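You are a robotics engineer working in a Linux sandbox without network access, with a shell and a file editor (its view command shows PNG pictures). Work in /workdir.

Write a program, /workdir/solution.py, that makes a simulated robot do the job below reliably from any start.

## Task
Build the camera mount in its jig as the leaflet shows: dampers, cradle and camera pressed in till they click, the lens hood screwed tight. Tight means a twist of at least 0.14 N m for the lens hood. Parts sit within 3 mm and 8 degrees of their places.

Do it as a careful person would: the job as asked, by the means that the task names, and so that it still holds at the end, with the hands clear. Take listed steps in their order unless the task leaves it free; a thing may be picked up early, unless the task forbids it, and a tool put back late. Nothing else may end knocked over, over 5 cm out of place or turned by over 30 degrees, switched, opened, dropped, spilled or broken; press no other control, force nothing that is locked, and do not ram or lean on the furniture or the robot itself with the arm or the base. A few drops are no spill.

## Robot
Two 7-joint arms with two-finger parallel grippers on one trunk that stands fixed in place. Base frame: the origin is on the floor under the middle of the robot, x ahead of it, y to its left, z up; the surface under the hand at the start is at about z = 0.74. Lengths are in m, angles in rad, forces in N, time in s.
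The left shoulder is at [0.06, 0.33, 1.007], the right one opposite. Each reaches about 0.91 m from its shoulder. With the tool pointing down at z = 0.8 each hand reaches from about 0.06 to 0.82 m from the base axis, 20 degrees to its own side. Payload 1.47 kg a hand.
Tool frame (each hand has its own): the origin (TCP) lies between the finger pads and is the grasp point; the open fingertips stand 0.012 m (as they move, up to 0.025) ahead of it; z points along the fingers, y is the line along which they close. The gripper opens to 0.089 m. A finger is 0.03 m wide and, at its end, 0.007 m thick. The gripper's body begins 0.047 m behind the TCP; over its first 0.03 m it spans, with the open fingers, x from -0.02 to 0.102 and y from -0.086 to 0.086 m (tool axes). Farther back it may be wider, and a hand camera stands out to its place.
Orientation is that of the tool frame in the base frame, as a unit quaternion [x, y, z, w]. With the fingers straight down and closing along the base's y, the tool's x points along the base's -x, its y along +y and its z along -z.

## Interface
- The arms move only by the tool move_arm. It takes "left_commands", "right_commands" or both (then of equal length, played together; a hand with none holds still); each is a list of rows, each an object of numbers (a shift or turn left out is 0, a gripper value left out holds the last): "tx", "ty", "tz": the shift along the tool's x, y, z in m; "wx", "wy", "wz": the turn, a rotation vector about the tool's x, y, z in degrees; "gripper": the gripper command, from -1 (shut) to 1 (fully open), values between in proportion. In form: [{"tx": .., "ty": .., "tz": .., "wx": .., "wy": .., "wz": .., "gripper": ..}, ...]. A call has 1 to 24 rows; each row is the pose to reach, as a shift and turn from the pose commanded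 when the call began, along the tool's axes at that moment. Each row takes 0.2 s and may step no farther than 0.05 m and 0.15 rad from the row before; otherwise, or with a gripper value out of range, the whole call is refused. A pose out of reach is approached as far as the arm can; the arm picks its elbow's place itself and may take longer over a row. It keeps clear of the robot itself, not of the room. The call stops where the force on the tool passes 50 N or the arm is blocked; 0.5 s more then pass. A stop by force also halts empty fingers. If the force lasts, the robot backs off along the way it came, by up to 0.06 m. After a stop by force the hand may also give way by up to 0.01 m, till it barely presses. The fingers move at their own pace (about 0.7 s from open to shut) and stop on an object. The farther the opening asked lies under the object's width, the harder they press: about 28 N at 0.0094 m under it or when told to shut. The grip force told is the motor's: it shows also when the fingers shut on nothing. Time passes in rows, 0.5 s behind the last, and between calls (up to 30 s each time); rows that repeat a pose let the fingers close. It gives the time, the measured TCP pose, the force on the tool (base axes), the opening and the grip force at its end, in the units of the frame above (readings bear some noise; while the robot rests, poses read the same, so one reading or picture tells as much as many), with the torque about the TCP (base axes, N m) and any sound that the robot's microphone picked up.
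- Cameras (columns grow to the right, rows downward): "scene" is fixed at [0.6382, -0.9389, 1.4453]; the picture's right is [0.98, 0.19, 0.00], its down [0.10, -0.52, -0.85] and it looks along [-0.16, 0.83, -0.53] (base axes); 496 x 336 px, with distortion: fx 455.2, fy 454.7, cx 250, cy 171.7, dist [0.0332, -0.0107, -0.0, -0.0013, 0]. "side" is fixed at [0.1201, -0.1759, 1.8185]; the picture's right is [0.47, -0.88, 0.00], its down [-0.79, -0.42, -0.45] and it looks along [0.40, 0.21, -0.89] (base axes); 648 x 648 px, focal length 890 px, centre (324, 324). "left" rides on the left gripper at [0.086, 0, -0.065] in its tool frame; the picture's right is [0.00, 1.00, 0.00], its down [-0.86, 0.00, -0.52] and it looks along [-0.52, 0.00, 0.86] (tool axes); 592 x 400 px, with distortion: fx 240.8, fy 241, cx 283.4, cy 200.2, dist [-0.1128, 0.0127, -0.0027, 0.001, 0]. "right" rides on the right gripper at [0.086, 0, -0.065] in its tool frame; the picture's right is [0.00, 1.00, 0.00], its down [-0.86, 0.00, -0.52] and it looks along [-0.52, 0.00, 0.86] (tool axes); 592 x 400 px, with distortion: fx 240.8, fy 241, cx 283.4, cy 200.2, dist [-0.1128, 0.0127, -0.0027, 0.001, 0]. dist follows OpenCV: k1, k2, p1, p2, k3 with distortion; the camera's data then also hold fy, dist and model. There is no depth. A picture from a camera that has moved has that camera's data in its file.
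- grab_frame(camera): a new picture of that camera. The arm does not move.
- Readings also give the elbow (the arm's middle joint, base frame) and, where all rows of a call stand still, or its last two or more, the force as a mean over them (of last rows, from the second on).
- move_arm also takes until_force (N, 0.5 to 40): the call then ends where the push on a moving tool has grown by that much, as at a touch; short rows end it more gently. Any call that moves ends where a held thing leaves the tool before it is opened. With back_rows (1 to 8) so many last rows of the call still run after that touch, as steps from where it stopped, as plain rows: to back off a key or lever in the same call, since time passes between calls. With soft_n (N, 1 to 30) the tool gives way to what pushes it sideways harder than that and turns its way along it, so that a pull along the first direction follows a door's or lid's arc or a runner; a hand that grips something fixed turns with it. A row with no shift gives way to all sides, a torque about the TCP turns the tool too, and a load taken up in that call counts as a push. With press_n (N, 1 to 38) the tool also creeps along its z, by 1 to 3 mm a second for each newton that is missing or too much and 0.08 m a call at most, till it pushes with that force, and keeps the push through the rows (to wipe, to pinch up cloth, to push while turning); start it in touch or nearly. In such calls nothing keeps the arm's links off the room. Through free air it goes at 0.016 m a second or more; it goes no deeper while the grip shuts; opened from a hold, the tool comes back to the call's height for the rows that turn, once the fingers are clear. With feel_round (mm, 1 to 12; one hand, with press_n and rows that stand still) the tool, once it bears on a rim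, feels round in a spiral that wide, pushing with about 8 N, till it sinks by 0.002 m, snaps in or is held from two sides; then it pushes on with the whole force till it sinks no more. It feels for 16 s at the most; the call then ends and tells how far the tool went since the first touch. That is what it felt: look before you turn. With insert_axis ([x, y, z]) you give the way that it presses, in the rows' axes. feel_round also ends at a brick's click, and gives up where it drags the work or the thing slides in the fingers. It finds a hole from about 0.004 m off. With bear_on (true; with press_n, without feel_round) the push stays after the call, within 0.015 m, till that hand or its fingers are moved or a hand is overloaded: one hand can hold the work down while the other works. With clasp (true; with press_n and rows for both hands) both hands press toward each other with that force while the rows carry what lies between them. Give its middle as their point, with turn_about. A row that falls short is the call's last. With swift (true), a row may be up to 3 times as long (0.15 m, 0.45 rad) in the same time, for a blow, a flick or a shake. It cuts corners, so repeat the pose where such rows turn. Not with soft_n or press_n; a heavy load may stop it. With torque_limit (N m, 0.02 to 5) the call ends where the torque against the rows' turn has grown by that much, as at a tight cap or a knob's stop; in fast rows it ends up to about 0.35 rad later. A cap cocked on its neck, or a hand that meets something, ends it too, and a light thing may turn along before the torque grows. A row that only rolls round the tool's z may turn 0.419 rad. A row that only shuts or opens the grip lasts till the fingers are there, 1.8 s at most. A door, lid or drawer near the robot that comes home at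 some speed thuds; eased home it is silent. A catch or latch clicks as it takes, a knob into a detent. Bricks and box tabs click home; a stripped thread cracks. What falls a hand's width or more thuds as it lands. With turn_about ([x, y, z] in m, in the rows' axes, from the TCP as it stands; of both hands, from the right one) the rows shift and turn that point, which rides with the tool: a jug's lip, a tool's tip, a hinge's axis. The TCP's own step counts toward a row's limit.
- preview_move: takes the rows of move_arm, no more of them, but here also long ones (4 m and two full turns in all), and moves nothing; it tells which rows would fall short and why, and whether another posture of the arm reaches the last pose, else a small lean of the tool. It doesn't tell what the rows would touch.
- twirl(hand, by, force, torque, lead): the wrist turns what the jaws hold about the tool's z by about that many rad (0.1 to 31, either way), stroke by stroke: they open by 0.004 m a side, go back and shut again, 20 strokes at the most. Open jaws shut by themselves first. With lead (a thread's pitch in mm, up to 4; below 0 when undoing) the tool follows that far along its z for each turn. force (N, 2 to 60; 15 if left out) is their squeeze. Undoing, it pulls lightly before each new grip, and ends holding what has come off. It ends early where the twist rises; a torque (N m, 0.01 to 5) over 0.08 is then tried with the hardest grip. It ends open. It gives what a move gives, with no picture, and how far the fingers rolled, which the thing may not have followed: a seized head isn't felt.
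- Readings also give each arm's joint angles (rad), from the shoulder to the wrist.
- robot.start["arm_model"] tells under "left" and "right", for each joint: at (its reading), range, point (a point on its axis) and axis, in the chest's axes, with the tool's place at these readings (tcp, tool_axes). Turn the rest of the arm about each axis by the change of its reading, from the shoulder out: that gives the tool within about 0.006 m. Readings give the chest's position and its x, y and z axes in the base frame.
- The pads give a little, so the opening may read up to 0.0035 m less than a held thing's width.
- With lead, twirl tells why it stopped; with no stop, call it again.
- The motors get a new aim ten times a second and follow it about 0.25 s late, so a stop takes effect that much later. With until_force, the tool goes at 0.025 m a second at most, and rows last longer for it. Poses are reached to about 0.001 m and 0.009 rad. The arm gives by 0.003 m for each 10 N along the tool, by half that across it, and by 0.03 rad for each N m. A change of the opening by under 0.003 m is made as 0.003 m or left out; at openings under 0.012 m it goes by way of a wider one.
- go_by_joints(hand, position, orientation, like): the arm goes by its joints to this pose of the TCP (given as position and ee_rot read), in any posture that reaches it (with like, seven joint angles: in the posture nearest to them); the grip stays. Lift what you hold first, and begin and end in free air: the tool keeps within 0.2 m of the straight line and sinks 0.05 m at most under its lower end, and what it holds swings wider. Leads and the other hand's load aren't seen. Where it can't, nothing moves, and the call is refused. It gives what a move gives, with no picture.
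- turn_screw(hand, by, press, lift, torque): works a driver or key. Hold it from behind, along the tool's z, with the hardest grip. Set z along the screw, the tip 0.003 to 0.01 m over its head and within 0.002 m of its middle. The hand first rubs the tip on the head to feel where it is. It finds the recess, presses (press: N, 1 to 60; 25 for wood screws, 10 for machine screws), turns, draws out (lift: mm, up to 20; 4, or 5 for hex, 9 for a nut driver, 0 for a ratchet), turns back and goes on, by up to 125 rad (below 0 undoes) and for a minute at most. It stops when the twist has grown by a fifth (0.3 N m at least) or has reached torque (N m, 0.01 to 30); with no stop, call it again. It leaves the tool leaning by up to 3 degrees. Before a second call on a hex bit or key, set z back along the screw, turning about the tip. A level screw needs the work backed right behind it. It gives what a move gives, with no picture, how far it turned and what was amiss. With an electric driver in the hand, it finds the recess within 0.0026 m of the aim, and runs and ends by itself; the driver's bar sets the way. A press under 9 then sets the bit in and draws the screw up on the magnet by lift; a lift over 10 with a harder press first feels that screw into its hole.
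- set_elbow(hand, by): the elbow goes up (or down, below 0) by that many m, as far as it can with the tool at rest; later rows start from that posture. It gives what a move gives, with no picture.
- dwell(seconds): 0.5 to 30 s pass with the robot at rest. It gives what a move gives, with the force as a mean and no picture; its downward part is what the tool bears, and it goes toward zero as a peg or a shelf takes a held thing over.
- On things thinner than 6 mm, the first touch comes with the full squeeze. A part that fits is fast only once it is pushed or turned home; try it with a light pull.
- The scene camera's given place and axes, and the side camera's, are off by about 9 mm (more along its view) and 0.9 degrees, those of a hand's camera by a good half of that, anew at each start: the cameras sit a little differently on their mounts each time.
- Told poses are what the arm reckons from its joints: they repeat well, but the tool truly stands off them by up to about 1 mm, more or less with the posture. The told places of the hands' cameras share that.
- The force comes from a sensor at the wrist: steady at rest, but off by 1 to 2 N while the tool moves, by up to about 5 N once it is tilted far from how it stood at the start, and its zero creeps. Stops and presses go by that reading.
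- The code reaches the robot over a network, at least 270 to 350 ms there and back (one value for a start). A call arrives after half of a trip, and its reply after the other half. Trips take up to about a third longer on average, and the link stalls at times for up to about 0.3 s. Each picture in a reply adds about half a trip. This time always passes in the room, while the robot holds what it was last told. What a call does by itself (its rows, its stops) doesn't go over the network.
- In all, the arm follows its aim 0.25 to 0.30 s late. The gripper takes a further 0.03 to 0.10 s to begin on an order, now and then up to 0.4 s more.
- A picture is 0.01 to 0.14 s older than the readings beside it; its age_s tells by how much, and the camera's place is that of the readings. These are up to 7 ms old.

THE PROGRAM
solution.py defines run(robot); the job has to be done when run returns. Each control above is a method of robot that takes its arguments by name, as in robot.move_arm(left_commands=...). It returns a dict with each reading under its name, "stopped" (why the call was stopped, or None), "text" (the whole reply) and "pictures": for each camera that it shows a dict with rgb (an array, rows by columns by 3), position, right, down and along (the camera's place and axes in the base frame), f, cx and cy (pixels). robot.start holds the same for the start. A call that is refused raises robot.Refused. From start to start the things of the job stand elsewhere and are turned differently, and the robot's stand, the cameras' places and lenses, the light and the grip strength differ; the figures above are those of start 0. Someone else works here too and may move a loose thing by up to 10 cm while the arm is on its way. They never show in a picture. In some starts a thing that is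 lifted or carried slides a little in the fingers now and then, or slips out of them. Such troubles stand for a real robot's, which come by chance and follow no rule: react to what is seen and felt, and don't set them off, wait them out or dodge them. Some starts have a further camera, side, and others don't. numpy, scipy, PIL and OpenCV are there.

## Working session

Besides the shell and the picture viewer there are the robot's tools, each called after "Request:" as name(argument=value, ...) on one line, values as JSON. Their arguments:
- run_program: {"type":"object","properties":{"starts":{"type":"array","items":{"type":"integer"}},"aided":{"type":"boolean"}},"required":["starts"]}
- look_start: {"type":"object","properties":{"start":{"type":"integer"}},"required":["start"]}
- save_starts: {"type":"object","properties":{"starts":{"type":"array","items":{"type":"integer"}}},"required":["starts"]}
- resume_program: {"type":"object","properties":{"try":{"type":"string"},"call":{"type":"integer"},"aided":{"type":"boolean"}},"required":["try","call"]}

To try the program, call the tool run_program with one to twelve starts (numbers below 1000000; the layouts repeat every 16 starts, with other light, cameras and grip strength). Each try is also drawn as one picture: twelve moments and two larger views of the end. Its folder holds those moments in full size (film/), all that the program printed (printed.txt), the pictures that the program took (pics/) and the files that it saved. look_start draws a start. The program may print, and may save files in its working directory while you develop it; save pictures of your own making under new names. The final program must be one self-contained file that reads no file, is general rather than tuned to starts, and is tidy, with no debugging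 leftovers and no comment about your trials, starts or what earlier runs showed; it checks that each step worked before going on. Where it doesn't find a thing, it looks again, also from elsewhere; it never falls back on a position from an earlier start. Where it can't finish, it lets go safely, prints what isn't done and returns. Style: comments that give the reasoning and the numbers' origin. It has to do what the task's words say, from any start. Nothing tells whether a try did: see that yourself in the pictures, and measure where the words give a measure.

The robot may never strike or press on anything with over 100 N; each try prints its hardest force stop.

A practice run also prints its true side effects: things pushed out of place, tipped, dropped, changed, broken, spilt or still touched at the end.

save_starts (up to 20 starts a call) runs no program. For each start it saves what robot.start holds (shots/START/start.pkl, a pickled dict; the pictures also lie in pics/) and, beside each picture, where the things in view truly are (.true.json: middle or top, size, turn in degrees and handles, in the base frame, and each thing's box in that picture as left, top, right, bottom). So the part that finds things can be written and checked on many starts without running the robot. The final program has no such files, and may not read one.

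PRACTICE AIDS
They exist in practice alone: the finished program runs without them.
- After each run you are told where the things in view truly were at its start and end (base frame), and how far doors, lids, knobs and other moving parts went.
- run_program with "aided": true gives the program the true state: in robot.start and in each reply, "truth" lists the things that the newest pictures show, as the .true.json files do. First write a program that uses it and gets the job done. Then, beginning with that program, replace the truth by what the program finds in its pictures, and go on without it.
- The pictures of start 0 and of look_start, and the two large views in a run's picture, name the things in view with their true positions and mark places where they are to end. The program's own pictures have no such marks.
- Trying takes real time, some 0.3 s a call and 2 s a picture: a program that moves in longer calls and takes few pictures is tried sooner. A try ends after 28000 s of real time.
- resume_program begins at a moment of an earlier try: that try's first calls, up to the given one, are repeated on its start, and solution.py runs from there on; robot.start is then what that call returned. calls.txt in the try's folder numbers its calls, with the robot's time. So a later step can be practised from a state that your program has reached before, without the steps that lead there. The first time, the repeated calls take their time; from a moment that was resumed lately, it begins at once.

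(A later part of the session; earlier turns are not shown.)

```bash
cd /workdir; cat dev/p1b_shapes.py dev/p2_view.py dev/p3_table.py
```

```text
# ---------------------------------------------------------------- shapes
# A solid is a list of convex pieces, each given by its corner points.  The sizes (in mm
# here) are measured from pictures; a part's frame has its origin in its middle, z up.

def prism(outline, low, high):
    return np.vstack([np.c_[outline, np.full(len(outline), z)] for z in (low, high)]) * MM


def slab(length, width, low, high, corner=0.0):
    turn = np.radians([q * 90 + a for q in range(4) for a in (np.linspace(0, 90, 6) if corner else [45])])
    way = np.c_[np.cos(turn), np.sin(turn)]
    signs = np.repeat([[1, 1], [-1, 1], [-1, -1], [1, -1]], len(turn) // 4, axis=0)
    return prism(signs * [length / 2 - corner, width / 2 - corner] + corner * way, low, high)


def lathed(*profile):
    """A round piece from (radius, height) pairs."""
    turn = np.arange(32) * np.pi / 16
    return np.vstack([np.c_[r * np.cos(turn), r * np.sin(turn), np.full(32, z)] for r, z in profile]) * MM


BALL, COLLAR = -2.5, 7                  # heights of a damper's ball and of its upper collar's top
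DAMPER = [lathed((3.2, -20), (3.2, -12)), lathed((7.3, -12), (7.3, -10)),
          lathed(*[(9.2 * np.cos(a), BALL + 9.5 * np.sin(a)) for a in np.linspace(-0.8, 0.8, 7)]),
          lathed((7.3, 5), (7.3, COLLAR)), lathed((3.5, COLLAR), (3.5, 14.5), (2, 19.5))]
CRADLE = [slab(108, 58, -6.5, -3.5, 7), slab(64, 46, -3.5, 6.5)]
BODY, BODY_TOP = [slab(57.6, 39.6, -26, 8)], [slab(57.6, 39.6, 7.9, 8)]
BARREL, NOSE, LENS = [lathed((17.3, 8), (17.3, 22))], [lathed((15, 22), (15, 26))], [lathed((12.4, 26))]
HOOD = [lathed((19.3, -9), (20.3, 9))]  # its shaded foot shows a little narrower than it is
PLATE = [slab(122, 78, -4, 0, 9)]       # its frame lies on its top face
CLAMPS = [slab(72, 100, -20, 2), slab(144, 56, -20, 2)]     # where the jig hides the plate's edge
JIG = [slab(144, 100, -26, 2), slab(158, 104, -26, -20)]
PLATE_HEIGHT = 25.5 * MM
# The leaflet is a tent; its frame lies in the middle of its front foot, x pointing back.
LEAFLET = [np.array([(x, y, z) for y in (-210, 210) for x, z in ((0, 0), (128, 265), (189, 0))]) * MM]


def leaflet_steps(swell):
    """The leaflet as a stair of boxes, `swell` mm larger all round."""
    return [block((z * 128 / 265 - swell, 189 + swell), [(-210 - swell, 0), (210 + swell, z + 10 + swell),
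                                                         (210 + swell, 0), (-210 - swell, z + 10 + swell)])
            for z in range(0, 265, 10)]


def block(xs, corners):
    return np.array([(x, y, z) for x in xs for y, z in corners]) * MM


def fingers(gap, swell=0.0):
    """Both fingers with their links in the tool frame, tips first, `swell` mm larger all round."""
    tip, half = fingertip(gap) / MM, gap / 2 / MM
    return [block((-15 - swell, 15 + swell),
                  [(side * (half + y), tip + z) for y, z in ((-swell, front + swell), (a + swell, front + swell),
                                                              (b + swell, back), (-swell, back))])
            for front, back, a, b in ((0, -18, 7.3, 7.3), (-18, -41, 8.2, 8.2), (-41, -52, 15, 20), (-52, -72, 27, 42))
            for side in (-1, 1)]


# Behind the fingers: the linkage's root, the body with the wrist, the hand camera and its arm.
HAND = [block(xs, [(y, z) for y in (-half, half) for z in zs])
        for xs, half, zs in (((-20, 20), 62, (-58, -85)), ((-40, 40), 62, (-85, -160)), ((-62, 45), 45, (-140, -260)),
                             ((62, 106), 22, (-47, -95)), ((40, 106), 14, (-95, -175)))]


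def skin(pieces, spacing):
    """Points all over the boxes that bound the pieces."""
    points = []
    for piece in pieces:
        ticks = [np.linspace(a, b, int((b - a) / spacing) + 2) for a, b in zip(piece.min(0), piece.max(0))]
        grid = np.stack(np.meshgrid(*ticks, indexing="ij"), -1)
        shell = np.ones(grid.shape[:3], bool)
        shell[1:-1, 1:-1, 1:-1] = False
        points.append(grid[shell])
    return np.vstack(points)


@functools.lru_cache
def hand_skin(gap_mm):
    return np.vstack([skin(fingers(gap_mm * MM), 4 * MM), skin(HAND, 9 * MM)])


# ---------------------------------------------------------------- pictures

def disc(radius):
    return cv2.getStructuringElement(cv2.MORPH_ELLIPSE, (2 * int(radius) + 1,) * 2)


class View:
    """A hand camera's picture, with its geometry and its colours told apart."""

    def __init__(self, picture, arm, tool):
        self.arm, self.tool, self.gap = arm, tool, arm.gap
        self.focal, self.centre = np.array([picture["f"], picture["fy"]]), np.array([picture["cx"], picture["cy"]])
        self.dist = np.array(picture["dist"], float)
        self.size = np.array(picture["rgb"].shape[1::-1])
        self.maps = self.colour_maps(picture["rgb"].astype(np.float32))
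        self.fingers = moved(self.tool, fingers(self.gap, 0.7))
        self.hand = self.mask(moved(self.tool, fingers(self.gap, 4)))
        self.hand[350:] = True          # the palm

    def colour_maps(self, rgb):
        """Maps that are near 0 on the table and near 1 on what they are named for.

        Colours are taken relative to the table's, which takes out exposure and colour cast.
        In ln(red / blue) the camera's body then reads 0.07, paper 0.11, the fixtures 0.17.
        """
        smooth = cv2.GaussianBlur(rgb, (0, 0), 1.0)
        above_fingers = smooth[:240:3, ::3].reshape(-1, 3) + 1
        if self.arm.table_colour is not None:
            ratio = above_fingers / self.arm.table_colour
            alike = (np.ptp(np.log(ratio), axis=1) < 0.05) & (ratio[:, 1] > 0.6)
            above_fingers = above_fingers[alike] if alike.mean() > 0.1 else self.arm.table_colour[None]
        self.arm.table_colour = np.median(above_fingers, axis=0)
        r, g, b = np.moveaxis(rgb / self.arm.table_colour, 2, 0)
        warmth = np.log((smooth[..., 0] / self.arm.table_colour[0] + 0.03)
                        / (smooth[..., 2] / self.arm.table_colour[2] + 0.03))
        light = (r + g + b) / 3
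        return {"blue": np.maximum(b - r, 0) / 0.68, "red": np.maximum(np.minimum(r - b, r + 2 * b - 3 * g), 0),
                "orange": np.maximum(np.minimum(r - b, 3 * (g - b)) - 0.1, 0), "dark": (1 - light) / 0.7,
                "light": light, "warmth": warmth, "pale": np.minimum(np.abs(warmth), 0.1) / 0.1}

    @property
    def camera(self):
        return self.tool @ self.arm.mount

    @property
    def eye(self):
        return self.camera[:3, 3]

    def pinhole(self, points):
        P = apply(inv(self.camera), points)
        return P[..., :2] / np.maximum(P[..., 2:], 1e-3)

    def project(self, points):
        """Pixels of points; those beyond the lens's field land far outside the picture."""
        x, y = np.moveaxis(self.pinhole(points), -1, 0)
        k1, k2, p1, p2, k3 = self.dist
        r = np.minimum(x * x + y * y, 5)
        scale = 1 + r * (k1 + r * (k2 + r * k3))
        return self.centre + self.focal * np.stack([x * scale + 2 * p1 * x * y + p2 * (r + 2 * x * x),
                                                    y * scale + 2 * p2 * x * y + p1 * (r + 2 * y * y)], -1)

    def rays(self, pixels):
        """Unit directions of sight, in the base frame."""
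        pixels = np.asarray(pixels, float)
        flat = cv2.undistortPointsIter(((pixels - self.centre) / self.focal).reshape(-1, 1, 2), np.eye(3), self.dist,
                                       None, None, (cv2.TERM_CRITERIA_COUNT, 25, 0)).reshape(-1, 2)
        return unit(np.c_[flat, np.ones(len(flat))] @ self.camera[:3, :3].T).reshape(pixels.shape[:-1] + (3,))

    def inside(self, pixels, margin=3):
        return ((pixels > margin) & (pixels < self.size - 1 - margin)).all(-1)

    @staticmethod
    def sample(image, pixels, order=1):
        return ndimage.map_coordinates(image, [pixels[..., 1], pixels[..., 0]], order=order, mode="nearest")

    def hulls(self, pieces):
        """For each convex piece, the corners that bound it in this view, in order, and their pinhole coordinates.

        What lies behind the camera, or less than 20 mm before it, is cut off.
        """
        for piece in pieces:
            depth = apply(inv(self.camera), piece)[:, 2:] - 0.02
            front = depth[:, 0] > 0
            if front.any():
                a, b = piece[front][:, None], depth[front][:, None]
                cuts = a + (piece[~front] - a) * b / (b - depth[~front])
                piece = np.vstack([piece[front], cuts.reshape(-1, 3)])
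                flat = self.pinhole(piece)
                order = cv2.convexHull(flat.astype(np.float32), returnPoints=False)[:, 0]
                yield piece[order], flat[order]

    def covers(self, pieces, points, margin=0.0):
        """Which points lie, in the picture, within any of the pieces or `margin` pixels round them."""
        flat, covered = self.pinhole(points), np.zeros(np.shape(points)[:-1], bool)
        for _, corners in self.hulls(pieces):
            outward = unit(np.roll(corners, -1, 0) - corners) @ [[0, -1], [1, 0]]
            covered |= (flat @ outward.T - (corners * outward).sum(1)).max(-1) < margin / self.focal[0]
        return covered

    def mask(self, pieces, margin=0):
        """The pixels that the pieces fill, and `margin` more round them."""
        filled = np.zeros(self.size[::-1], np.uint8)
        for corners, _ in self.hulls(pieces):
            # Straight edges are bent by the lens, so each is drawn in eight parts.
            rim = np.linspace(corners, np.roll(corners, -1, 0), 8, endpoint=False, axis=1).reshape(-1, 3)
            cv2.fillPoly(filled, [np.clip(np.round(self.project(rim)), -3e4, 3e4).astype(np.int32)], 1)
        return cv2.dilate(filled, disc(margin)) > 0

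    def pixel(self, level):
        """The size in mm of a pixel on that level."""
        return (self.eye[2] - level) / self.focal[0] / MM

    def tallest(self, level):
        """For each pixel, how tall (mm) a thing of its colour can be.

        Those are the fixtures, the hood, a damper or the cradle, and the camera.  The blur drops
        thin fringes of mixed colour and narrow shadows, which would pass for the camera's grey and black.
        """
        warmth, light, tall = self.maps["warmth"], self.maps["light"], np.zeros(self.size[::-1], np.float32)
        grey = ((warmth > 0.045) & (warmth < 0.125)) | ((light < 0.46) & (np.abs(warmth) < 0.35))
        for height, blur, mask in ((14, 1, warmth > 0.06), (19, 0.3, self.maps["orange"] > 0.3),
                                   (41, 0.3, (self.maps["red"] > 0.3) | (self.maps["blue"] > 0.35)),
                                   (53, 3.5 / self.pixel(level), grey)):
            mask = (cv2.GaussianBlur(mask.astype(np.float32), (0, 0), blur) > 0.6).astype(np.uint8)
            tall[cv2.morphologyEx(mask, cv2.MORPH_CLOSE, disc(2.5 * blur)) > 0] = height
        return tall

    def outline(self, pieces, hiding=()):
        """Points every 2 pixels along a solid's outline, with their pixels and outward normals there."""
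        points, tangents = [np.empty((0, 3))], [np.empty((0, 3))]
        for i, (corners, flat) in enumerate(self.hulls(pieces)):
            steps = np.roll(corners, -1, 0) - corners
            lengths = np.minimum(np.linalg.norm(np.roll(flat, -1, 0) - flat, axis=1) * self.focal[0], 2000)
            along = np.interp(np.arange(1, lengths.sum(), 2), np.r_[0, np.cumsum(lengths)], np.arange(len(flat) + 1))
            side = along.astype(int)
            spots = corners[side] + steps[side] * (along - side)[:, None]
            free = ~self.covers(pieces[:i] + pieces[i + 1:], spots, 0.5) & ~self.covers(hiding, spots, 2)
            points.append(spots[free])
            tangents.append(unit(steps[side][free]))
        points, tangents = np.vstack(points), np.vstack(tangents)
        seen = self.inside(self.project(points))
        points, pixels = points[seen], self.project(points[seen])
        return points, pixels, unit(self.project(points + 0.1 * MM * tangents[seen]) - pixels) @ [[0, -1], [1, 0]]

    def edges(self, name, pixels, normals, reach):
        """How far along each normal the map falls most steeply, and that slope (per pixel)."""
        t = np.arange(-reach - 2, reach + 2.1, 0.5)
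        profile = self.sample(self.maps[name], pixels[:, None] + t[:, None] * normals[:, None])
        slope = -2 * ndimage.gaussian_filter1d(profile, 1.5, axis=1, order=1)
        best = 4 + (slope * np.exp(-0.3 * (t / reach) ** 2))[:, 4:-4].argmax(1)
        a, b, c = (slope[np.arange(len(best)), best + k] for k in (-1, 0, 1))
        return t[best] + 0.5 * np.clip((a - c) / np.minimum(2 * (a - 2 * b + c), -1e-9), -1, 1), b


def fit(layers, views, T, spread, axes=np.eye(3), reach=8, calibrate=False):
    """Move a model from the pose T till its outlines lie on the edges in the pictures.

    Each layer is (map's name, pieces, pieces that hide them).  `spread` is how far off T may
    be: three shifts (mm) and three turns (degrees) about `axes`; edges are sought `reach`
    pixels far.  With `calibrate`, the camera's place on the hand is fitted too, helped by
    the fingertips' outlines.  Returns the pose and the share of the outline that lies
    within a pixel of an edge.
    """
    arm, mount = views[0].arm, views[0].arm.mount
    # After the pose: the blur's pull on all edges (pixels), the mount, the fingers' play (pixels).
    sigma = np.r_[np.multiply(spread[:3], MM), np.radians(spread[3:]), 0.2, [6 * MM] * 3, [0.01] * 3, 2.0]
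    x = np.zeros(14 if calibrate else 7)

    def placed(x):
        change = x * sigma[:len(x)]
        if calibrate:
            arm.mount = mount @ pose(change[7:10], rot(change[10:13]))
        return pose(T[:3, 3] + axes @ change[:3], rot(axes @ change[3:6]) @ T[:3, :3])

    def misses(x):
        P, result = placed(x), []
        for view, on_model, points, found, normals in marks:
            pixels = view.project(apply(P, points) if on_model else points)
            if not on_model:
                pixels[:, 0] += np.sign(pixels[:, 0] - view.centre[0]) * x[13] * sigma[13]
            result.append(((pixels - found) * normals).sum(1) + x[6] * sigma[6])
        return np.concatenate(result)

    for span in (reach, reach * 0.7, reach * 0.4 + 1, 2.5, 2):
        P, marks, total = placed(x), [], 0
        for view in views:
            outlines = [(True, name, moved(P, pieces), moved(P, hiding) + view.fingers)
                        for name, pieces, hiding in layers]
            if calibrate and span <= 6:
                hand = moved(view.tool @ pose([0, 0, -1.4 * MM]), fingers(view.gap + 1.3 * MM))
                outlines.append((False, "dark", hand[:2], hand[2:]))
            for on_model, name, pieces, hiding in outlines:
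                points, pixels, normals = view.outline(pieces, hiding)
                offset, slope = view.edges(name, pixels, normals, span)
                found, clear = pixels + offset[:, None] * normals, slope > 0.04
                points = apply(inv(P), points) if on_model else points
                marks.append((view, on_model, points[clear], found[clear], normals[clear]))
                total += len(points)
        for _ in range(3):
            r = misses(x)
            if len(r) < 6:
                return placed(0 * x), 0.0
            J = np.array([(misses(x + 1e-3 * step) - r) / 1e-3 for step in np.eye(len(x))]).T
            # Neighbouring points err alike: a view counts as 20 readings good to 0.3 pixels.
            weight = 20 * len(views) / len(r) / 0.3 ** 2 / (1 + (r / (0.5 * span)) ** 2) ** 2
            x = x - np.linalg.solve(J.T @ (J * weight[:, None]) + np.eye(len(x)), J.T @ (weight * r) + x)
    return placed(x), float((np.abs(misses(x)) < 1).sum() / total)


# ---------------------------------------------------------------- the table

CELL = 2 * MM
GRID = np.stack(np.meshgrid(np.arange(0.27, 1.13, CELL), np.arange(-0.56, 0.56, CELL), indexing="ij"), -1)


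def cell_of(points):
    index = np.round((np.asarray(points)[..., :2] - GRID[0, 0]) / CELL).astype(int)
    return np.clip(index, 0, np.array(GRID.shape[:2]) - 1)


def paint(chart, piece, value):
    return cv2.fillConvexPoly(chart, cv2.convexHull(cell_of(piece)[:, ::-1].astype(np.int32)), value)


def charts(views, images, unseen, height, cells=GRID):
    """One image of each view laid on a level plane, masked where that view shows nothing of use."""
    points, layers = np.dstack([cells, np.full(cells.shape[:2], height)]), []
    for view, image, blind in zip(views, images, unseen):
        pixels = view.project(points)
        layers.append(np.ma.array(view.sample(image, pixels, 0),
                                  mask=~view.inside(pixels) | view.sample(view.hand | blind, pixels, 0)))
    return np.ma.stack(layers)


class Table:
    """How high things stand over the table, and what room that leaves a hand."""

    MARGINS = (2, 4, 6, 9, 12)          # mm

    def __init__(self):
        self.level = 0.74               # as the robot's sheet has it, till the plate is measured
        self.top = np.ones(GRID.shape[:2], bool)                # where the table is
        self.loose = np.zeros(GRID.shape[:2], np.float32)       # heights in mm, from pictures
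        self.set_solids([])

    def chart(self, views, name, height, hiding=()):
        """The mean of a map over the views, laid on the plane at that height over the table."""
        return charts(views, [view.maps[name] for view in views], [view.mask(hiding, 4) for view in views],
                      self.level + height).mean(0)

    def find_top(self, views):
        """The table top is what the largest stretch of its colour spans."""
        bare = ndimage.binary_opening((self.chart(views, "pale", 0) < 0.5).filled(False), iterations=3)
        labels, count = ndimage.label(bare)
        if not count:
            raise Setback("the table was not found")
        largest = labels == 1 + np.bincount(labels.ravel())[1:].argmax()
        self.top = ndimage.binary_erosion(paint(np.zeros_like(self.loose), GRID[largest], 1))

    def find_rectangle(self, views, name, height, hiding, inner, outer, yaws):
        """The pose at which a map is highest within `inner` against the rest of `outer`.

        Both rectangles are given as (from x, to x, half y).  A true match stands out by 0.5 or more.
        """
        image = np.clip(self.chart(views, name, height, hiding).filled(0), 0, 1) * self.top
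        n = int(np.hypot(np.abs(outer[:2]).max(), outer[2]) / CELL)
        offsets, found, best = np.moveaxis(np.mgrid[-n:n + 1, -n:n + 1], 0, -1) * CELL, None, 0.35
        for yaw in yaws:
            x, y = np.moveaxis(offsets @ about("z", yaw)[:2, :2], -1, 0)
            core, whole = ((x > a) & (x < b) & (np.abs(y) < half) for a, b, half in (inner, outer))
            rim = whole & ~core
            match = cv2.filter2D(image, -1, core / core.sum() - rim / rim.sum(), borderType=cv2.BORDER_CONSTANT)
            if match.max() > best:
                spot = GRID.reshape(-1, 2)[match.argmax()]
                found, best = pose(np.r_[spot, self.level + height], about("z", yaw)), match.max()
        if found is None:
            raise Setback("the leaflet or the plate was not found")
        return found

    def set_solids(self, pieces):
        """Enter the things whose shape and place are known."""
        self.solid = np.zeros_like(self.loose)
        for piece in sorted(pieces, key=lambda piece: piece[:, 2].max()):
            paint(self.solid, piece, (piece[:, 2].max() - self.level) / MM)
        self.swell()

    def swell(self):
        self.heights = np.maximum(self.loose, self.solid)
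        swollen = [cv2.dilate(self.heights, disc(margin * MM / CELL + 0.5)) for margin in self.MARGINS]
        self.swollen = [np.where(h > 0, self.level + (h + margin) * MM, 0) for h, margin in zip(swollen, self.MARGINS)]

    def note(self, views, known, centre=None, without=()):
        """Carve the loose things' heights from views: a spot is taken if all see a thing there that may be so tall.

        One view can only clear a spot, and where the `known` solids hide it from all, it stays
        as it was.  `without` is the part to be picked; what it stands on ends under it.
        """
        window = np.s_[:, :] if centre is None else tuple(np.s_[max(i - 90, 0):i + 90] for i in cell_of(centre))
        unseen = [view.mask(known, 3) for view in views]
        images = [np.where(view.mask(without, 4), 99, view.tallest(self.level)) for view in views]
        old, new = self.loose[window], 0
        for height in (3, 13, 18, 26, 33, 40, 46, 52):
            tall = charts(views, images, unseen, self.level + height * MM, GRID[window])
            taken = ((tall.min(0) >= height) & (tall.min(0) < 99)).filled(True)
            witnesses = (tall < 99).filled(False).sum(0)
            new = np.where(taken & ((witnesses > 1) | (old > height)), height + 1, new)
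        self.loose[window] = ndimage.grey_opening(new, size=(2, 2))
        if without:
            corners = np.vstack(without)
            under = cv2.dilate(paint(np.zeros_like(self.loose), corners, 1), disc(1)) > 0
            self.loose[under] = np.minimum(self.loose[under], max(0, (corners[:, 2].min() - self.level) // MM))
        self.swell()

    def enter(self, pieces):
        """Enter a loose part that was put, or left, at a known place."""
        corners = np.vstack(pieces)
        paint(self.loose, corners, (corners[:, 2].max() - self.level) / MM)
        self.swell()

    def room(self, points):
        """The margin in mm (12 at most) that points keep from all things; 0 if under 2, or if they touch the table."""
        if points[:, 2].min() < self.level + 1.2 * MM:
            return 0
        index, room = tuple(cell_of(points).T), 0
        for margin, tops in zip(self.MARGINS, self.swollen):
            if (points[:, 2] < tops[index]).any():
                break
            room = margin
        return room

    def free_spots(self, radius):
        """Places, 20 mm apart, with no thing and no edge within that radius."""
        distance = ndimage.distance_transform_edt(self.top & (self.heights == 0)) * CELL
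        return GRID[::10, ::10][distance[::10, ::10] > radius]
```

```bash
cd /workdir; cat dev/p4_parts.py; sed -n 1,300p dev/p5_job.py
```

```text
# ---------------------------------------------------------------- the parts

@dataclass(eq=False)
class Grasp:
    tool: np.ndarray                    # the tool's pose in the part's frame
    gap: float                          # what the shut fingers read
    opening: float
    cost: float
    use: str                            # "fit": it can be fitted so; "pass": handed over; "shift": only moved


def grasp(R, height, gap, slack, cost, use, across=0.0, depth=0.0):
    """A grasp with the part's axis at `height` lying `depth` behind the fingertips and `across` off their middle.

    R is the tool's orientation; the fingers open `slack` wider than the part.  All in mm.
    """
    on_pads = [across * MM, 0, fingertip(gap * MM) - depth * MM]
    return Grasp(pose(UP * height * MM - R @ on_pads, R), gap * MM, (gap + slack) * MM, cost, use)


def corner_drop(pitch):
    """How much lower (mm) than its middle the corner of a pitched fingertip, 30 mm wide, lies."""
    return 15 * abs(np.sin(np.radians(pitch)))


@dataclass(eq=False)
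class Kind:
    name: str
    colour: str                         # the map in which it is sought
    area: tuple                         # least and most of that colour which it shows, mm2
    patch: float                        # height of that patch's middle in the part's frame, mm
    layers: list                        # for fit()
    solid: list
    turn: int                           # it is the same when turned about its z by this
    rests: list                         # orientations to try in a fit
    grasps: list
    sure: float                         # a fit with a smaller share of its outline on edges is not it
    seats: list                         # its places in the plate's frame
    lead_in: float                      # how far over its seat it first meets its counterpart
    push: float                         # the most that it is pushed with: half again what it takes to click

    @property
    def turns(self):
        return [pose(rotation=about("z", yaw)) for yaw in range(0, 360, self.turn)]


def upright(step=180):
    return [about("z", yaw) for yaw in range(0, 180, step)]


def on_its_side(step):
    return [about("z", yaw) @ about("y", 90) for yaw in range(0, 360, step)]


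# A standing damper is held by its upper stem with the fingertips 2 mm over the collar, which then
# takes the push.  A lying one is held by the ball, 9.5 mm off the pads' middle so that the stem
# stands free for the other hand; where that leaves no room, anyhow, to lay it in the open first.
DAMPER_GRASPS = (
    [grasp(attitude(0, pitch), COLLAR + 2 + 6.4 * np.tan(np.radians(abs(pitch))), 7, 17, abs(pitch) / 8, "fit")
     for pitch in (0, 10, -10, 20, -20, 30, -30)]
    + [grasp(attitude(0, side * 90 + tilt), BALL, 17.8, 12, cost, "pass" if across > 0 else "shift",
             side * across, depth)
       for side in (1, -1) for across in (9.5, 0, -9.5)
       for tilt, depth, cost in ((0, 6, 0), (0, 3.5, 3), (12, 4, 3), (-12, 4, 3), (25, 4, 5), (-25, 4, 5))]
    + [grasp(attitude(0, 90) @ about("z", 90), 0, 39, 12, 6, "shift", across, 6) for across in (0, 9.5, -9.5)])
# The cradle is held across its pocket, the fingertips 2 mm over the flange.
CRADLE_GRASPS = [grasp(attitude(0, pitch), -1.5 + corner_drop(pitch), 45.1, 13, abs(pitch) / 4, "fit")
                 for pitch in (0, 8, -8, 16, -16)]
# The camera is held across its body, the fingertips 6 mm over where the cradle's walls will be.
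CAMERA_GRASPS = [grasp(attitude(yaw, pitch), -10 + corner_drop(pitch), gap, 14, abs(pitch) / 6 + yaw / 90, "fit")
                 for yaw, gap in ((0, 40), (90, 58)) for pitch in (0, 10, -10, 20, -20, 30, -30, 38, -38, 45, -45)]
# The hood is held with the fingertips 3.5 mm over its foot.
HOOD_GRASPS = [grasp(attitude(0, pitch), -5.5 + corner_drop(pitch), 40.4, 14, abs(pitch) / 5, "fit")
               for pitch in (0, 12, -12, 22, -22, 32, -32)]


def seats(height, spots=((0, 0),)):
    return [pose(np.array([x, y, height]) * MM) for x, y in spots]


DAMPERS = Kind("damper", "blue", (130, 700), BALL, [("blue", DAMPER, [])], DAMPER, 15,
               upright() + on_its_side(30), DAMPER_GRASPS, 0.75,
               seats(12, itertools.product((43, -43), (19, -19))), 8 * MM, 25)
CRADLES = Kind("cradle", "red", (2500, 9000), -3.5, [("red", CRADLE, [])], CRADLE, 180,
               upright(15), CRADLE_GRASPS, 0.7, seats(25.5), 13 * MM, 36)
CAMERAS = Kind("camera", "dark", (550, 2000), 18,
               [("dark", LENS, []), ("dark", BARREL, NOSE), ("pale", BODY, BARREL + NOSE),
                ("light", BODY_TOP, BARREL + NOSE)], BODY + BARREL + NOSE, 180,
               upright(15), CAMERA_GRASPS, 0.5, seats(48), 10 * MM, 35)
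HOODS = Kind("lens hood", "orange", (300, 2000), 0, [("orange", HOOD, [])], HOOD, 15,
             upright() + on_its_side(30)[:6], HOOD_GRASPS, 0.6, seats(81), 2 * MM, 3)
KINDS = (DAMPERS, CRADLES, CAMERAS, HOODS)      # in the leaflet's order


def patches(kind, view, level, known):
    """Lines of sight to the patches of a kind's colour and size that show whole and are no known thing."""
    mask = (view.maps[kind.colour] > (0.72 if kind is CAMERAS else 0.4)).astype(np.uint8)
    if kind is CAMERAS:                 # bridge the bright ring round the lens; drop holes and the plate's rim
        mask[np.abs(view.maps["warmth"]) > 0.35] = 0
        pixel = view.pixel(level + 30 * MM)
        mask = cv2.morphologyEx(mask, cv2.MORPH_CLOSE, disc(2.5 / pixel + 1))
        mask = cv2.morphologyEx(mask, cv2.MORPH_OPEN, disc(8 / pixel))
    count, labels, stats, _ = cv2.connectedComponentsWithStats(mask)
    cut = set(labels[view.hand]) | set(labels[[0, -1]].ravel()) | set(labels[:, [0, -1]].ravel())
    rays = []
    for label in set(np.flatnonzero(stats[:, cv2.CC_STAT_AREA] > 15)) - cut - {0}:
        rim = cv2.convexHull(np.argwhere(labels == label)[:, ::-1].astype(np.int32))[:, 0]
        sight = view.rays(rim)
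        if len(rim) < 3 or sight[:, 2].max() > -0.2:
            continue
        moments = cv2.moments(((level + 20 * MM - view.eye[2]) * sight[:, :2] / sight[:, 2:] / MM).astype(np.float32))
        if not moments["m00"]:
            continue
        ray = unit(np.array([moments["m10"] / moments["m00"] * MM, moments["m01"] / moments["m00"] * MM,
                             level + 20 * MM - view.eye[2]]))
        area = moments["m00"] * -ray[2]
        if kind.area[0] < area < kind.area[1] * 1.6 and not view.covers(known, view.eye + ray * 0.1):
            rays.append(ray)
    return rays


def sightings(kind, views, level, known):
    """The points in which lines of sight to a kind's patches meet, those that most views agree on first."""
    lines = [(view.eye, ray) for view in views for ray in patches(kind, view, level, known)]
    tolerance = (3 + np.sqrt(kind.area[0]) / 5) * MM
    found = []
    while len(lines) > 1:
        eyes, rays = (np.array(column) for column in zip(*lines))
        across = np.eye(3) - rays[:, :, None] * rays[:, None]
        options = []
        for i, j in itertools.combinations(range(len(lines)), 2):
            if angle(rays[i], rays[j]) > 10 and np.linalg.norm(eyes[i] - eyes[j]) > 0.02:
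                point = np.linalg.solve(across[i] + across[j], across[i] @ eyes[i] + across[j] @ eyes[j])
                agree = np.linalg.norm(np.einsum("nij,nj->ni", across, point - eyes), axis=1) < tolerance
                if agree[i] and agree[j] and -0.01 < point[2] - level < 0.13:
                    options.append((agree.sum() - (point[2] - level), agree))    # of equals, the lower one
        if not options:
            break
        agree = max(options, key=lambda option: option[0])[1]
        found.append(np.linalg.solve(across[agree].sum(0), np.einsum("nij,nj->i", across[agree], eyes[agree])))
        lines = [line for line, used in zip(lines, agree) if not used]
    return found


def lowest(kind, P):
    return min(apply(P, piece)[:, 2].min() for piece in kind.solid)


def on_table(kind, spot, R, level):
    return pose(np.r_[spot[:2], level - lowest(kind, pose(rotation=R))], R)


def measure(kind, views, point, level):
    """The pose of the part whose patch lies at `point`, or None if it has not the part's shape.

    It is taken to lie flat on the table unless a freer fit, which has more ways to err, is clearly better.
    """
    def best_fit(guesses, spread):
        best = None, 0
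        for guess in guesses:
            if best[1] < 0.95:
                tried = fit(kind.layers, views, guess, spread, reach=14 if kind is CRADLES else 8)
                best = max(best, tried, key=lambda result: result[1])
        return best

    guesses = [pose(point - R[:, 2] * kind.patch * MM, R) for R in kind.rests]
    P, share = best_fit([on_table(kind, guess[:3, 3], guess[:3, :3], level) for guess in guesses],
                        (6, 6, 0.5, 0.01, 0.01, 15))
    if share < 0.85:
        free, free_share = best_fit(guesses, (6, 6, 5, 6, 6, 15))
        if free_share > share + 0.15 or share < kind.sure:
            P, share = free, free_share
    return P if share >= kind.sure else None


# ---------------------------------------------------------------- getting about

CLEAR = 62 * MM                         # over the table; the tallest loose thing, the camera, has 52 mm


@dataclass(eq=False)
class Hold:
    """An arm's grasp on a part at `place`: in the base frame while planning, in the tool frame once held."""
    arm: Arm
    kind: Kind
    grasp: Grasp
    place: np.ndarray
    cost: float = 0.0
    seat: np.ndarray = None

    @property
    def tool(self):
        return self.place @ self.grasp.tool


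def cheapest(holds):
    return min(filter(None, holds), key=lambda hold: hold.cost, default=None)


def way_out(T):
    """The steepest direction in which the pads slide along a part's sides."""
    return unit(UP - T[:3, 1] * T[2, 1])


def flat_distance(a, b):
    return np.linalg.norm(a[:2] - b[:2])


class Bench:
    """The arms at the table: what is known to stand there, and how they get about and look."""

    def __init__(self, robot):
        self.arms = {name: Arm(robot, name) for name in SIDE}
        self.refused = robot.Refused
        self.table = Table()
        self.leaflet = self.plate = None
        self.jig = None                 # the plate's pose at the calibration
        self.measured_by = None         # the arm in whose reckoning the plate's pose is; they differ by 1 mm
        self.fitted = []                # (kind, seat) of the parts that are in
        self.leads = None               # for each kind, where loose parts were seen; None if that is out of date
        self.screwed, self.tight = 0, False             # the lens hood's turn so far (rad), and its state
        self.setbacks = 0

    def built(self, kinds=KINDS):
        """The fitted parts' pieces, in the plate's frame."""
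        return [piece for kind, seat in self.fitted if kind in kinds for piece in moved(seat, kind.solid)]

    def open_seats(self, kind):
        return [seat for seat in kind.seats if not any(seat is taken for _, taken in self.fitted)]

    def known(self):
        return moved(self.leaflet, LEAFLET) + moved(self.plate, JIG + self.built())

    def update_table(self, leaflet_error=4):
        self.table.set_solids(moved(self.leaflet, leaflet_steps(leaflet_error)) + moved(self.plate, JIG + self.built()))

    # -- travel

    def body(self, arm):
        """Points all over a hand and its load, in the tool frame."""
        points = hand_skin(round(arm.gap / MM))
        if arm.load:
            points = np.vstack([points, apply(arm.load.place, skin(arm.load.kind.solid, 4 * MM))])
        return points

    def passable(self, arm, stops, room):
        """Whether straight legs between the stops stay in reach and keep as much room as their ends have."""
        roll = arm.joints[6]
        for A, B in zip(stops, stops[1:]):
            if np.allclose(A, B):
                continue
            q, turn, needed = arm.posture(B), arm.turn_between(A, roll, B), min(room(A), room(B))
            n = 4 * int(1 + max(np.linalg.norm(B[:3, 3] - A[:3, 3]) / 0.06, abs(turn) / 30))
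            path = [between(A, B, turn, i / n) for i in range(1, n)]
            if q is None or any(room(T) < needed for T in path) or any(arm.posture(T) is None for T in path[3::4]):
                return False
            roll = q[6]
        return True

    def travel(self, arm, goal):
        """Up, over and down to a pose; higher or nearer to the robot where the straight way isn't free."""
        body = self.body(arm)

        def room(T):
            return min(self.table.room(apply(T, body)), 9)

        def raised(T, height, back=0.0):
            rise = max(0, self.table.level + height - apply(T, body)[:, 2].min())
            return shifted(T, [-np.clip(T[0, 3] - 0.42, 0, back), 0, rise])

        def above(T):                   # nothing overhangs, so straight up is always free
            options = [shifted(raised(T, CLEAR), UP * rise) for rise in np.arange(0, 0.08, 0.01)]
            options.sort(key=lambda T: -room(T))
            return next((T for T in options if arm.posture(T) is not None), raised(T, CLEAR))

        start = arm.tool
        first, last = above(start), above(goal)
        for needed, height, back in itertools.product((9, 2), (CLEAR, 0.09, 0.13, 0.18, 0.3), (0, 0.05, 0.12, 0.25)):
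            stops = [first, raised(first, height, back), raised(last, height, back), last]
            if min(room(stops[1]), room(stops[2])) >= needed and self.passable(arm, stops, room):
                break
        else:
            raise Setback(f"the {arm.name} hand has no free way")
        for previous, stop in zip([start] + stops, stops + [goal]):
            if not np.allclose(previous, stop, atol=0.3 * MM):
                arm.line(stop)
            if stop is stops[2]:
                arm.lift_elbow()

    def park(self, arm):
        """Out to its own side, high over the table, with the elbow up again."""
        if not arm.parked:
            goal = pose((0.42, arm.side * 0.66, 1.08), attitude(180 + arm.side * 40))
            # By its joints the tool may stray 0.2 m, so first it has to be well off the leaflet and the table.
            if arm.tool[2, 3] < self.table.level + 0.2 or arm.tool[0, 3] > 0.55:
                self.travel(arm, goal)
            arm.by_joints(goal)
            arm.parked = True

    def use(self, arm):
        self.park(self.arms[OTHER[arm.name]])
        return arm

    # -- looking

    def can_look(self, arm, T, target):
        points = apply(T, np.vstack([self.body(arm), hand_skin(round(FULL_GAP / MM))]))
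        sight = np.linspace(target, (T @ arm.mount)[:3, 3], 30)[6:]
        return (points[:, 2].min() > self.table.level + CLEAR - 5 * MM and self.table.room(points) >= 12
                and self.table.room(sight) > 0 and arm.posture(T) is not None)

    def look_from(self, arm, poses):
        views = []
        for T in poses:
            self.travel(self.use(arm), T)
            if arm.gap < 0.08:
                arm.grip(FULL_GAP)                      # open fingers hide the least
            views.append(arm.look())
        return views

    def peek(self, target, arms=None, again=0):
        """Two close pictures of a spot, 0.12 m apart and as steep as can be; other ones after each setback."""
        turns = np.roll((0, -30, 30, -60, 60), -self.setbacks - again).tolist() + [-90, 90, -130, 130]
        for arm in arms or sorted(self.arms.values(), key=lambda arm: flat_distance(arm.shoulder, target)):
            for (pitch, distance, above), turn in itertools.product(
                    ((12, 0.18, 12), (25, 0.18, 12), (35, 0.18, 16), (15, 0.23, 12), (40, 0.24, 20)), turns):
                yaw = 180 + arm.bearing(pose(target)) + turn
                poses = [arm.viewpoint(target, yaw, pitch, distance, above, aside) for aside in (-0.06, 0.06)]
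                if all(self.can_look(arm, T, target) for T in poses):
                    return self.look_from(arm, poses)
        return []

    def survey(self):
        """Three pictures with each hand from 0.43 m up, well over the leaflet; other ones after each setback."""
        views, shift = [], wrap(self.setbacks, 3) * 0.04
        for arm in self.arms.values():
            views += self.look_from(arm, [arm.viewpoint(np.array([x + shift / 2, arm.side * y + shift, 0.74]),
                                                        180 + 300 * shift, pitch, 0.43, 0)
                                          for x, y, pitch in ((0.55, 0.3, 30), (0.42, 0.18, 20), (0.58, 0.06, 34))])
        return views

    def sighted(self, kind, views):
        """Where views show loose parts of a kind: on the table and not within the jig or what is built."""
        floor = np.where(self.table.solid > 0, self.table.solid + 2.5, 12 if kind is CAMERAS else -6) * MM
        return [point for point in sightings(kind, views, self.table.level, moved(self.leaflet, LEAFLET))
                if self.table.top[tuple(cell_of(point))] and point[2] > self.table.level + floor[tuple(cell_of(point))]]

    def take_stock(self, views):
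        self.leads = {kind: self.sighted(kind, views) for kind in KINDS}
        self.table.note(views[:6], self.known())

    def calibrate(self, arm, plate):
        """Fit the camera's place on the hand to five pictures from all round the plate; returns its pose too."""
        target, poses = plate[:3, 3], []
        for turn, first in ((-125, (0, 0.22, 18)), (-70, (20, 0.18, 7)), (0, (30, 0.2, 7)),
                            (60, (-5, 0.2, 12)), (125, (15, 0.19, 2))):
            options = (arm.viewpoint(target, 180 + arm.bearing(plate) + arm.side * turn * share, *how)
                       for share in (1, 0.8, 0.6)
                       for how in (first, (-15, 0.2, 18), (10, 0.2, 7), (20, 0.2, 7), (30, 0.21, 7), (35, 0.23, 16)))
            poses += itertools.islice((T for T in options if self.can_look(arm, T, target)), 1)
        views, share = self.look_from(arm, poses), 0
        # The told place may be 10 mm off, which shows twice from opposite sides: 25 pixels.  So the
        # whole outline is caught first; then only the corners count, which the clamps leave free.
        for reach, hiding in ((36, []), (8, CLAMPS)) if len(views) > 2 else ():
            plate, share = fit([("dark", PLATE, hiding)], views, plate, (10, 10, 10, 0.01, 0.01, 5),
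                               reach=reach, calibrate=True)
        if share < 0.6:
            arm.mount = arm.told_mount
            raise Setback(f"the {arm.name} camera could not be calibrated on the plate")
        return plate, views

    def get_bearings(self):
        """Find the leaflet and the plate, calibrate both cameras, and note where all else lies."""
        for arm in self.arms.values():
            self.park(arm)
        views, table = self.survey(), self.table
        table.find_top(views)
        leaflet = table.find_rectangle(views, "pale", 0, [], (0, 0.04, 0.21), (-0.02, 0.04, 0.235), range(-45, 46, 3))
        self.leaflet, share = fit([("pale", LEAFLET, [])], views, leaflet, (15, 15, 0.01, 0.01, 0.01, 4), reach=12)
        if share < 0.2:
            raise Setback("the leaflet was not found")
        self.plate = table.find_rectangle(views, "dark", PLATE_HEIGHT, moved(self.leaflet, LEAFLET),
                                          (-0.061, 0.061, 0.039), (-0.069, 0.069, 0.047), range(0, 180, 5))
        self.update_table(leaflet_error=18)             # till the cameras are calibrated
        heights = []
        for arm in reversed(self.arms.values()):
            self.plate, close = self.calibrate(arm, self.plate)
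            heights.append(self.plate[2, 3])
            views += close
        self.table.level = np.mean(heights) - PLATE_HEIGHT
        self.leaflet[2, 3] = self.table.level
        self.leaflet = fit([("pale", LEAFLET, [])], views[:6], self.leaflet, (15, 15, 0.01, 0.01, 0.01, 4), reach=8)[0]
        self.update_table()
        self.take_stock(views)
        self.jig, self.measured_by = self.plate, arm

    def find(self, kind):
        """The pose of a loose part of that kind, with the things round it entered in the table."""
        leads, followed = self.leads[kind], 0
        while leads:
            lead = leads.pop(0)
            views = self.peek(lead)
            if not views:
                continue
            points = sorted(self.sighted(kind, views), key=lambda point: flat_distance(point, lead))
            for point in [point for point in points[:1] if flat_distance(point, lead) < 0.03] + [lead]:
                P = measure(kind, views, point, self.table.level)
                if P is not None and not any(np.linalg.norm(P[:3, 3] - (self.plate @ seat)[:3, 3]) < 0.01
                                             for _, seat in self.fitted):
                    self.table.note(views, self.known(), P[:3, 3], moved(P, kind.solid))
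                    leads.append(P[:3, 3])              # at the back: after a setback, another comes first
                    return P
            if followed < 3:                            # it may have been moved
                leads[:0] = [point for point in points if flat_distance(point, lead) >= 0.03
                             and all(flat_distance(point, other) > 0.02 for other in leads)][:1]
                followed += 1
        self.leads = None
        raise Setback(f"no loose {kind.name} was where it had been seen")

    def landmarks(self):
        """The layers by which the assembly is measured: the dampers that are in, later the cradle.

        Unlike the dark parts, they can't be taken for a shadow.
        """
        lead = DAMPERS if self.open_seats(CRADLES) else CRADLES
        return [(lead.colour, moved(seat, lead.solid), self.built(KINDS[2:]))
                for kind, seat in self.fitted if kind is lead]

    def remeasure(self, views):
        """Fit the plate's pose anew, within the 1 mm of play that it has in the jig and the arms' own errors."""
        outline = [("dark", PLATE, CLAMPS + self.built())] if self.open_seats(CRADLES) else []
        plate, share = fit(self.landmarks() + outline, views, self.plate, (1.5, 1.5, 0.5, 0.01, 0.01, 1), reach=5)
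        if share < 0.7 or not near(plate, self.jig, 4 * MM, 2):
            return False
        self.plate = plate
        self.update_table()
        return True

    def drift(self, view):
        """How far off its measured place the assembly shows in one picture: the arm's error varies with its posture."""
        if self.landmarks():
            plate, share = fit(self.landmarks(), [view], self.plate, (0.5, 0.5, 0.01, 0.01, 0.01, 0.01), reach=4)
            if share > 0.7 and near(plate, self.plate, 1.5 * MM, 1):
                return (plate - self.plate)[:3, 3]
        return np.zeros(3)

    def in_seat(self, kind, seat, views):
        """Whether a part is within 5 mm and 10 degrees of its seat; from there a hood centres itself when turned."""
        S = self.plate @ seat
        P, share = fit(kind.layers, views, S, (2, 2, 2, 3, 3, 3), reach=6)
        return share > 0.6 * kind.sure and angle(P[:3, 2], UP) < 10 and np.linalg.norm((P - S)[:3, 3]) < 5 * MM

    def inspect(self, arm):
        """Measure the assembly anew, and see that a part which may be loose is in its seat.

        That is a hood which has had no turn yet.  What clicked is fast unless it was heard to
        pop out, and must not be pulled at: the plate would come out of the jig with it.
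        """
        popped = any(each.popped for each in self.arms.values())
        doubted = [(kind, seat) for kind, seat in self.fitted
                   if kind is self.fitted[-1][0] and (popped or kind is HOODS and not self.screwed)]
        target = self.plate[:3, 3] + UP * max([seat[2, 3] / 2 for _, seat in self.fitted], default=0)
        measured, self.measured_by = False, arm
        for again in range(3):
            views = self.peek(target, [arm], again)
            if not views:
                return
            measured = measured or self.remeasure(views)
            doubted = [(kind, seat) for kind, seat in doubted if not self.in_seat(kind, seat, views)]
            if measured and not doubted:
                break
        for kind, seat in doubted:
            self.fitted = [part for part in self.fitted if part[1] is not seat]
```

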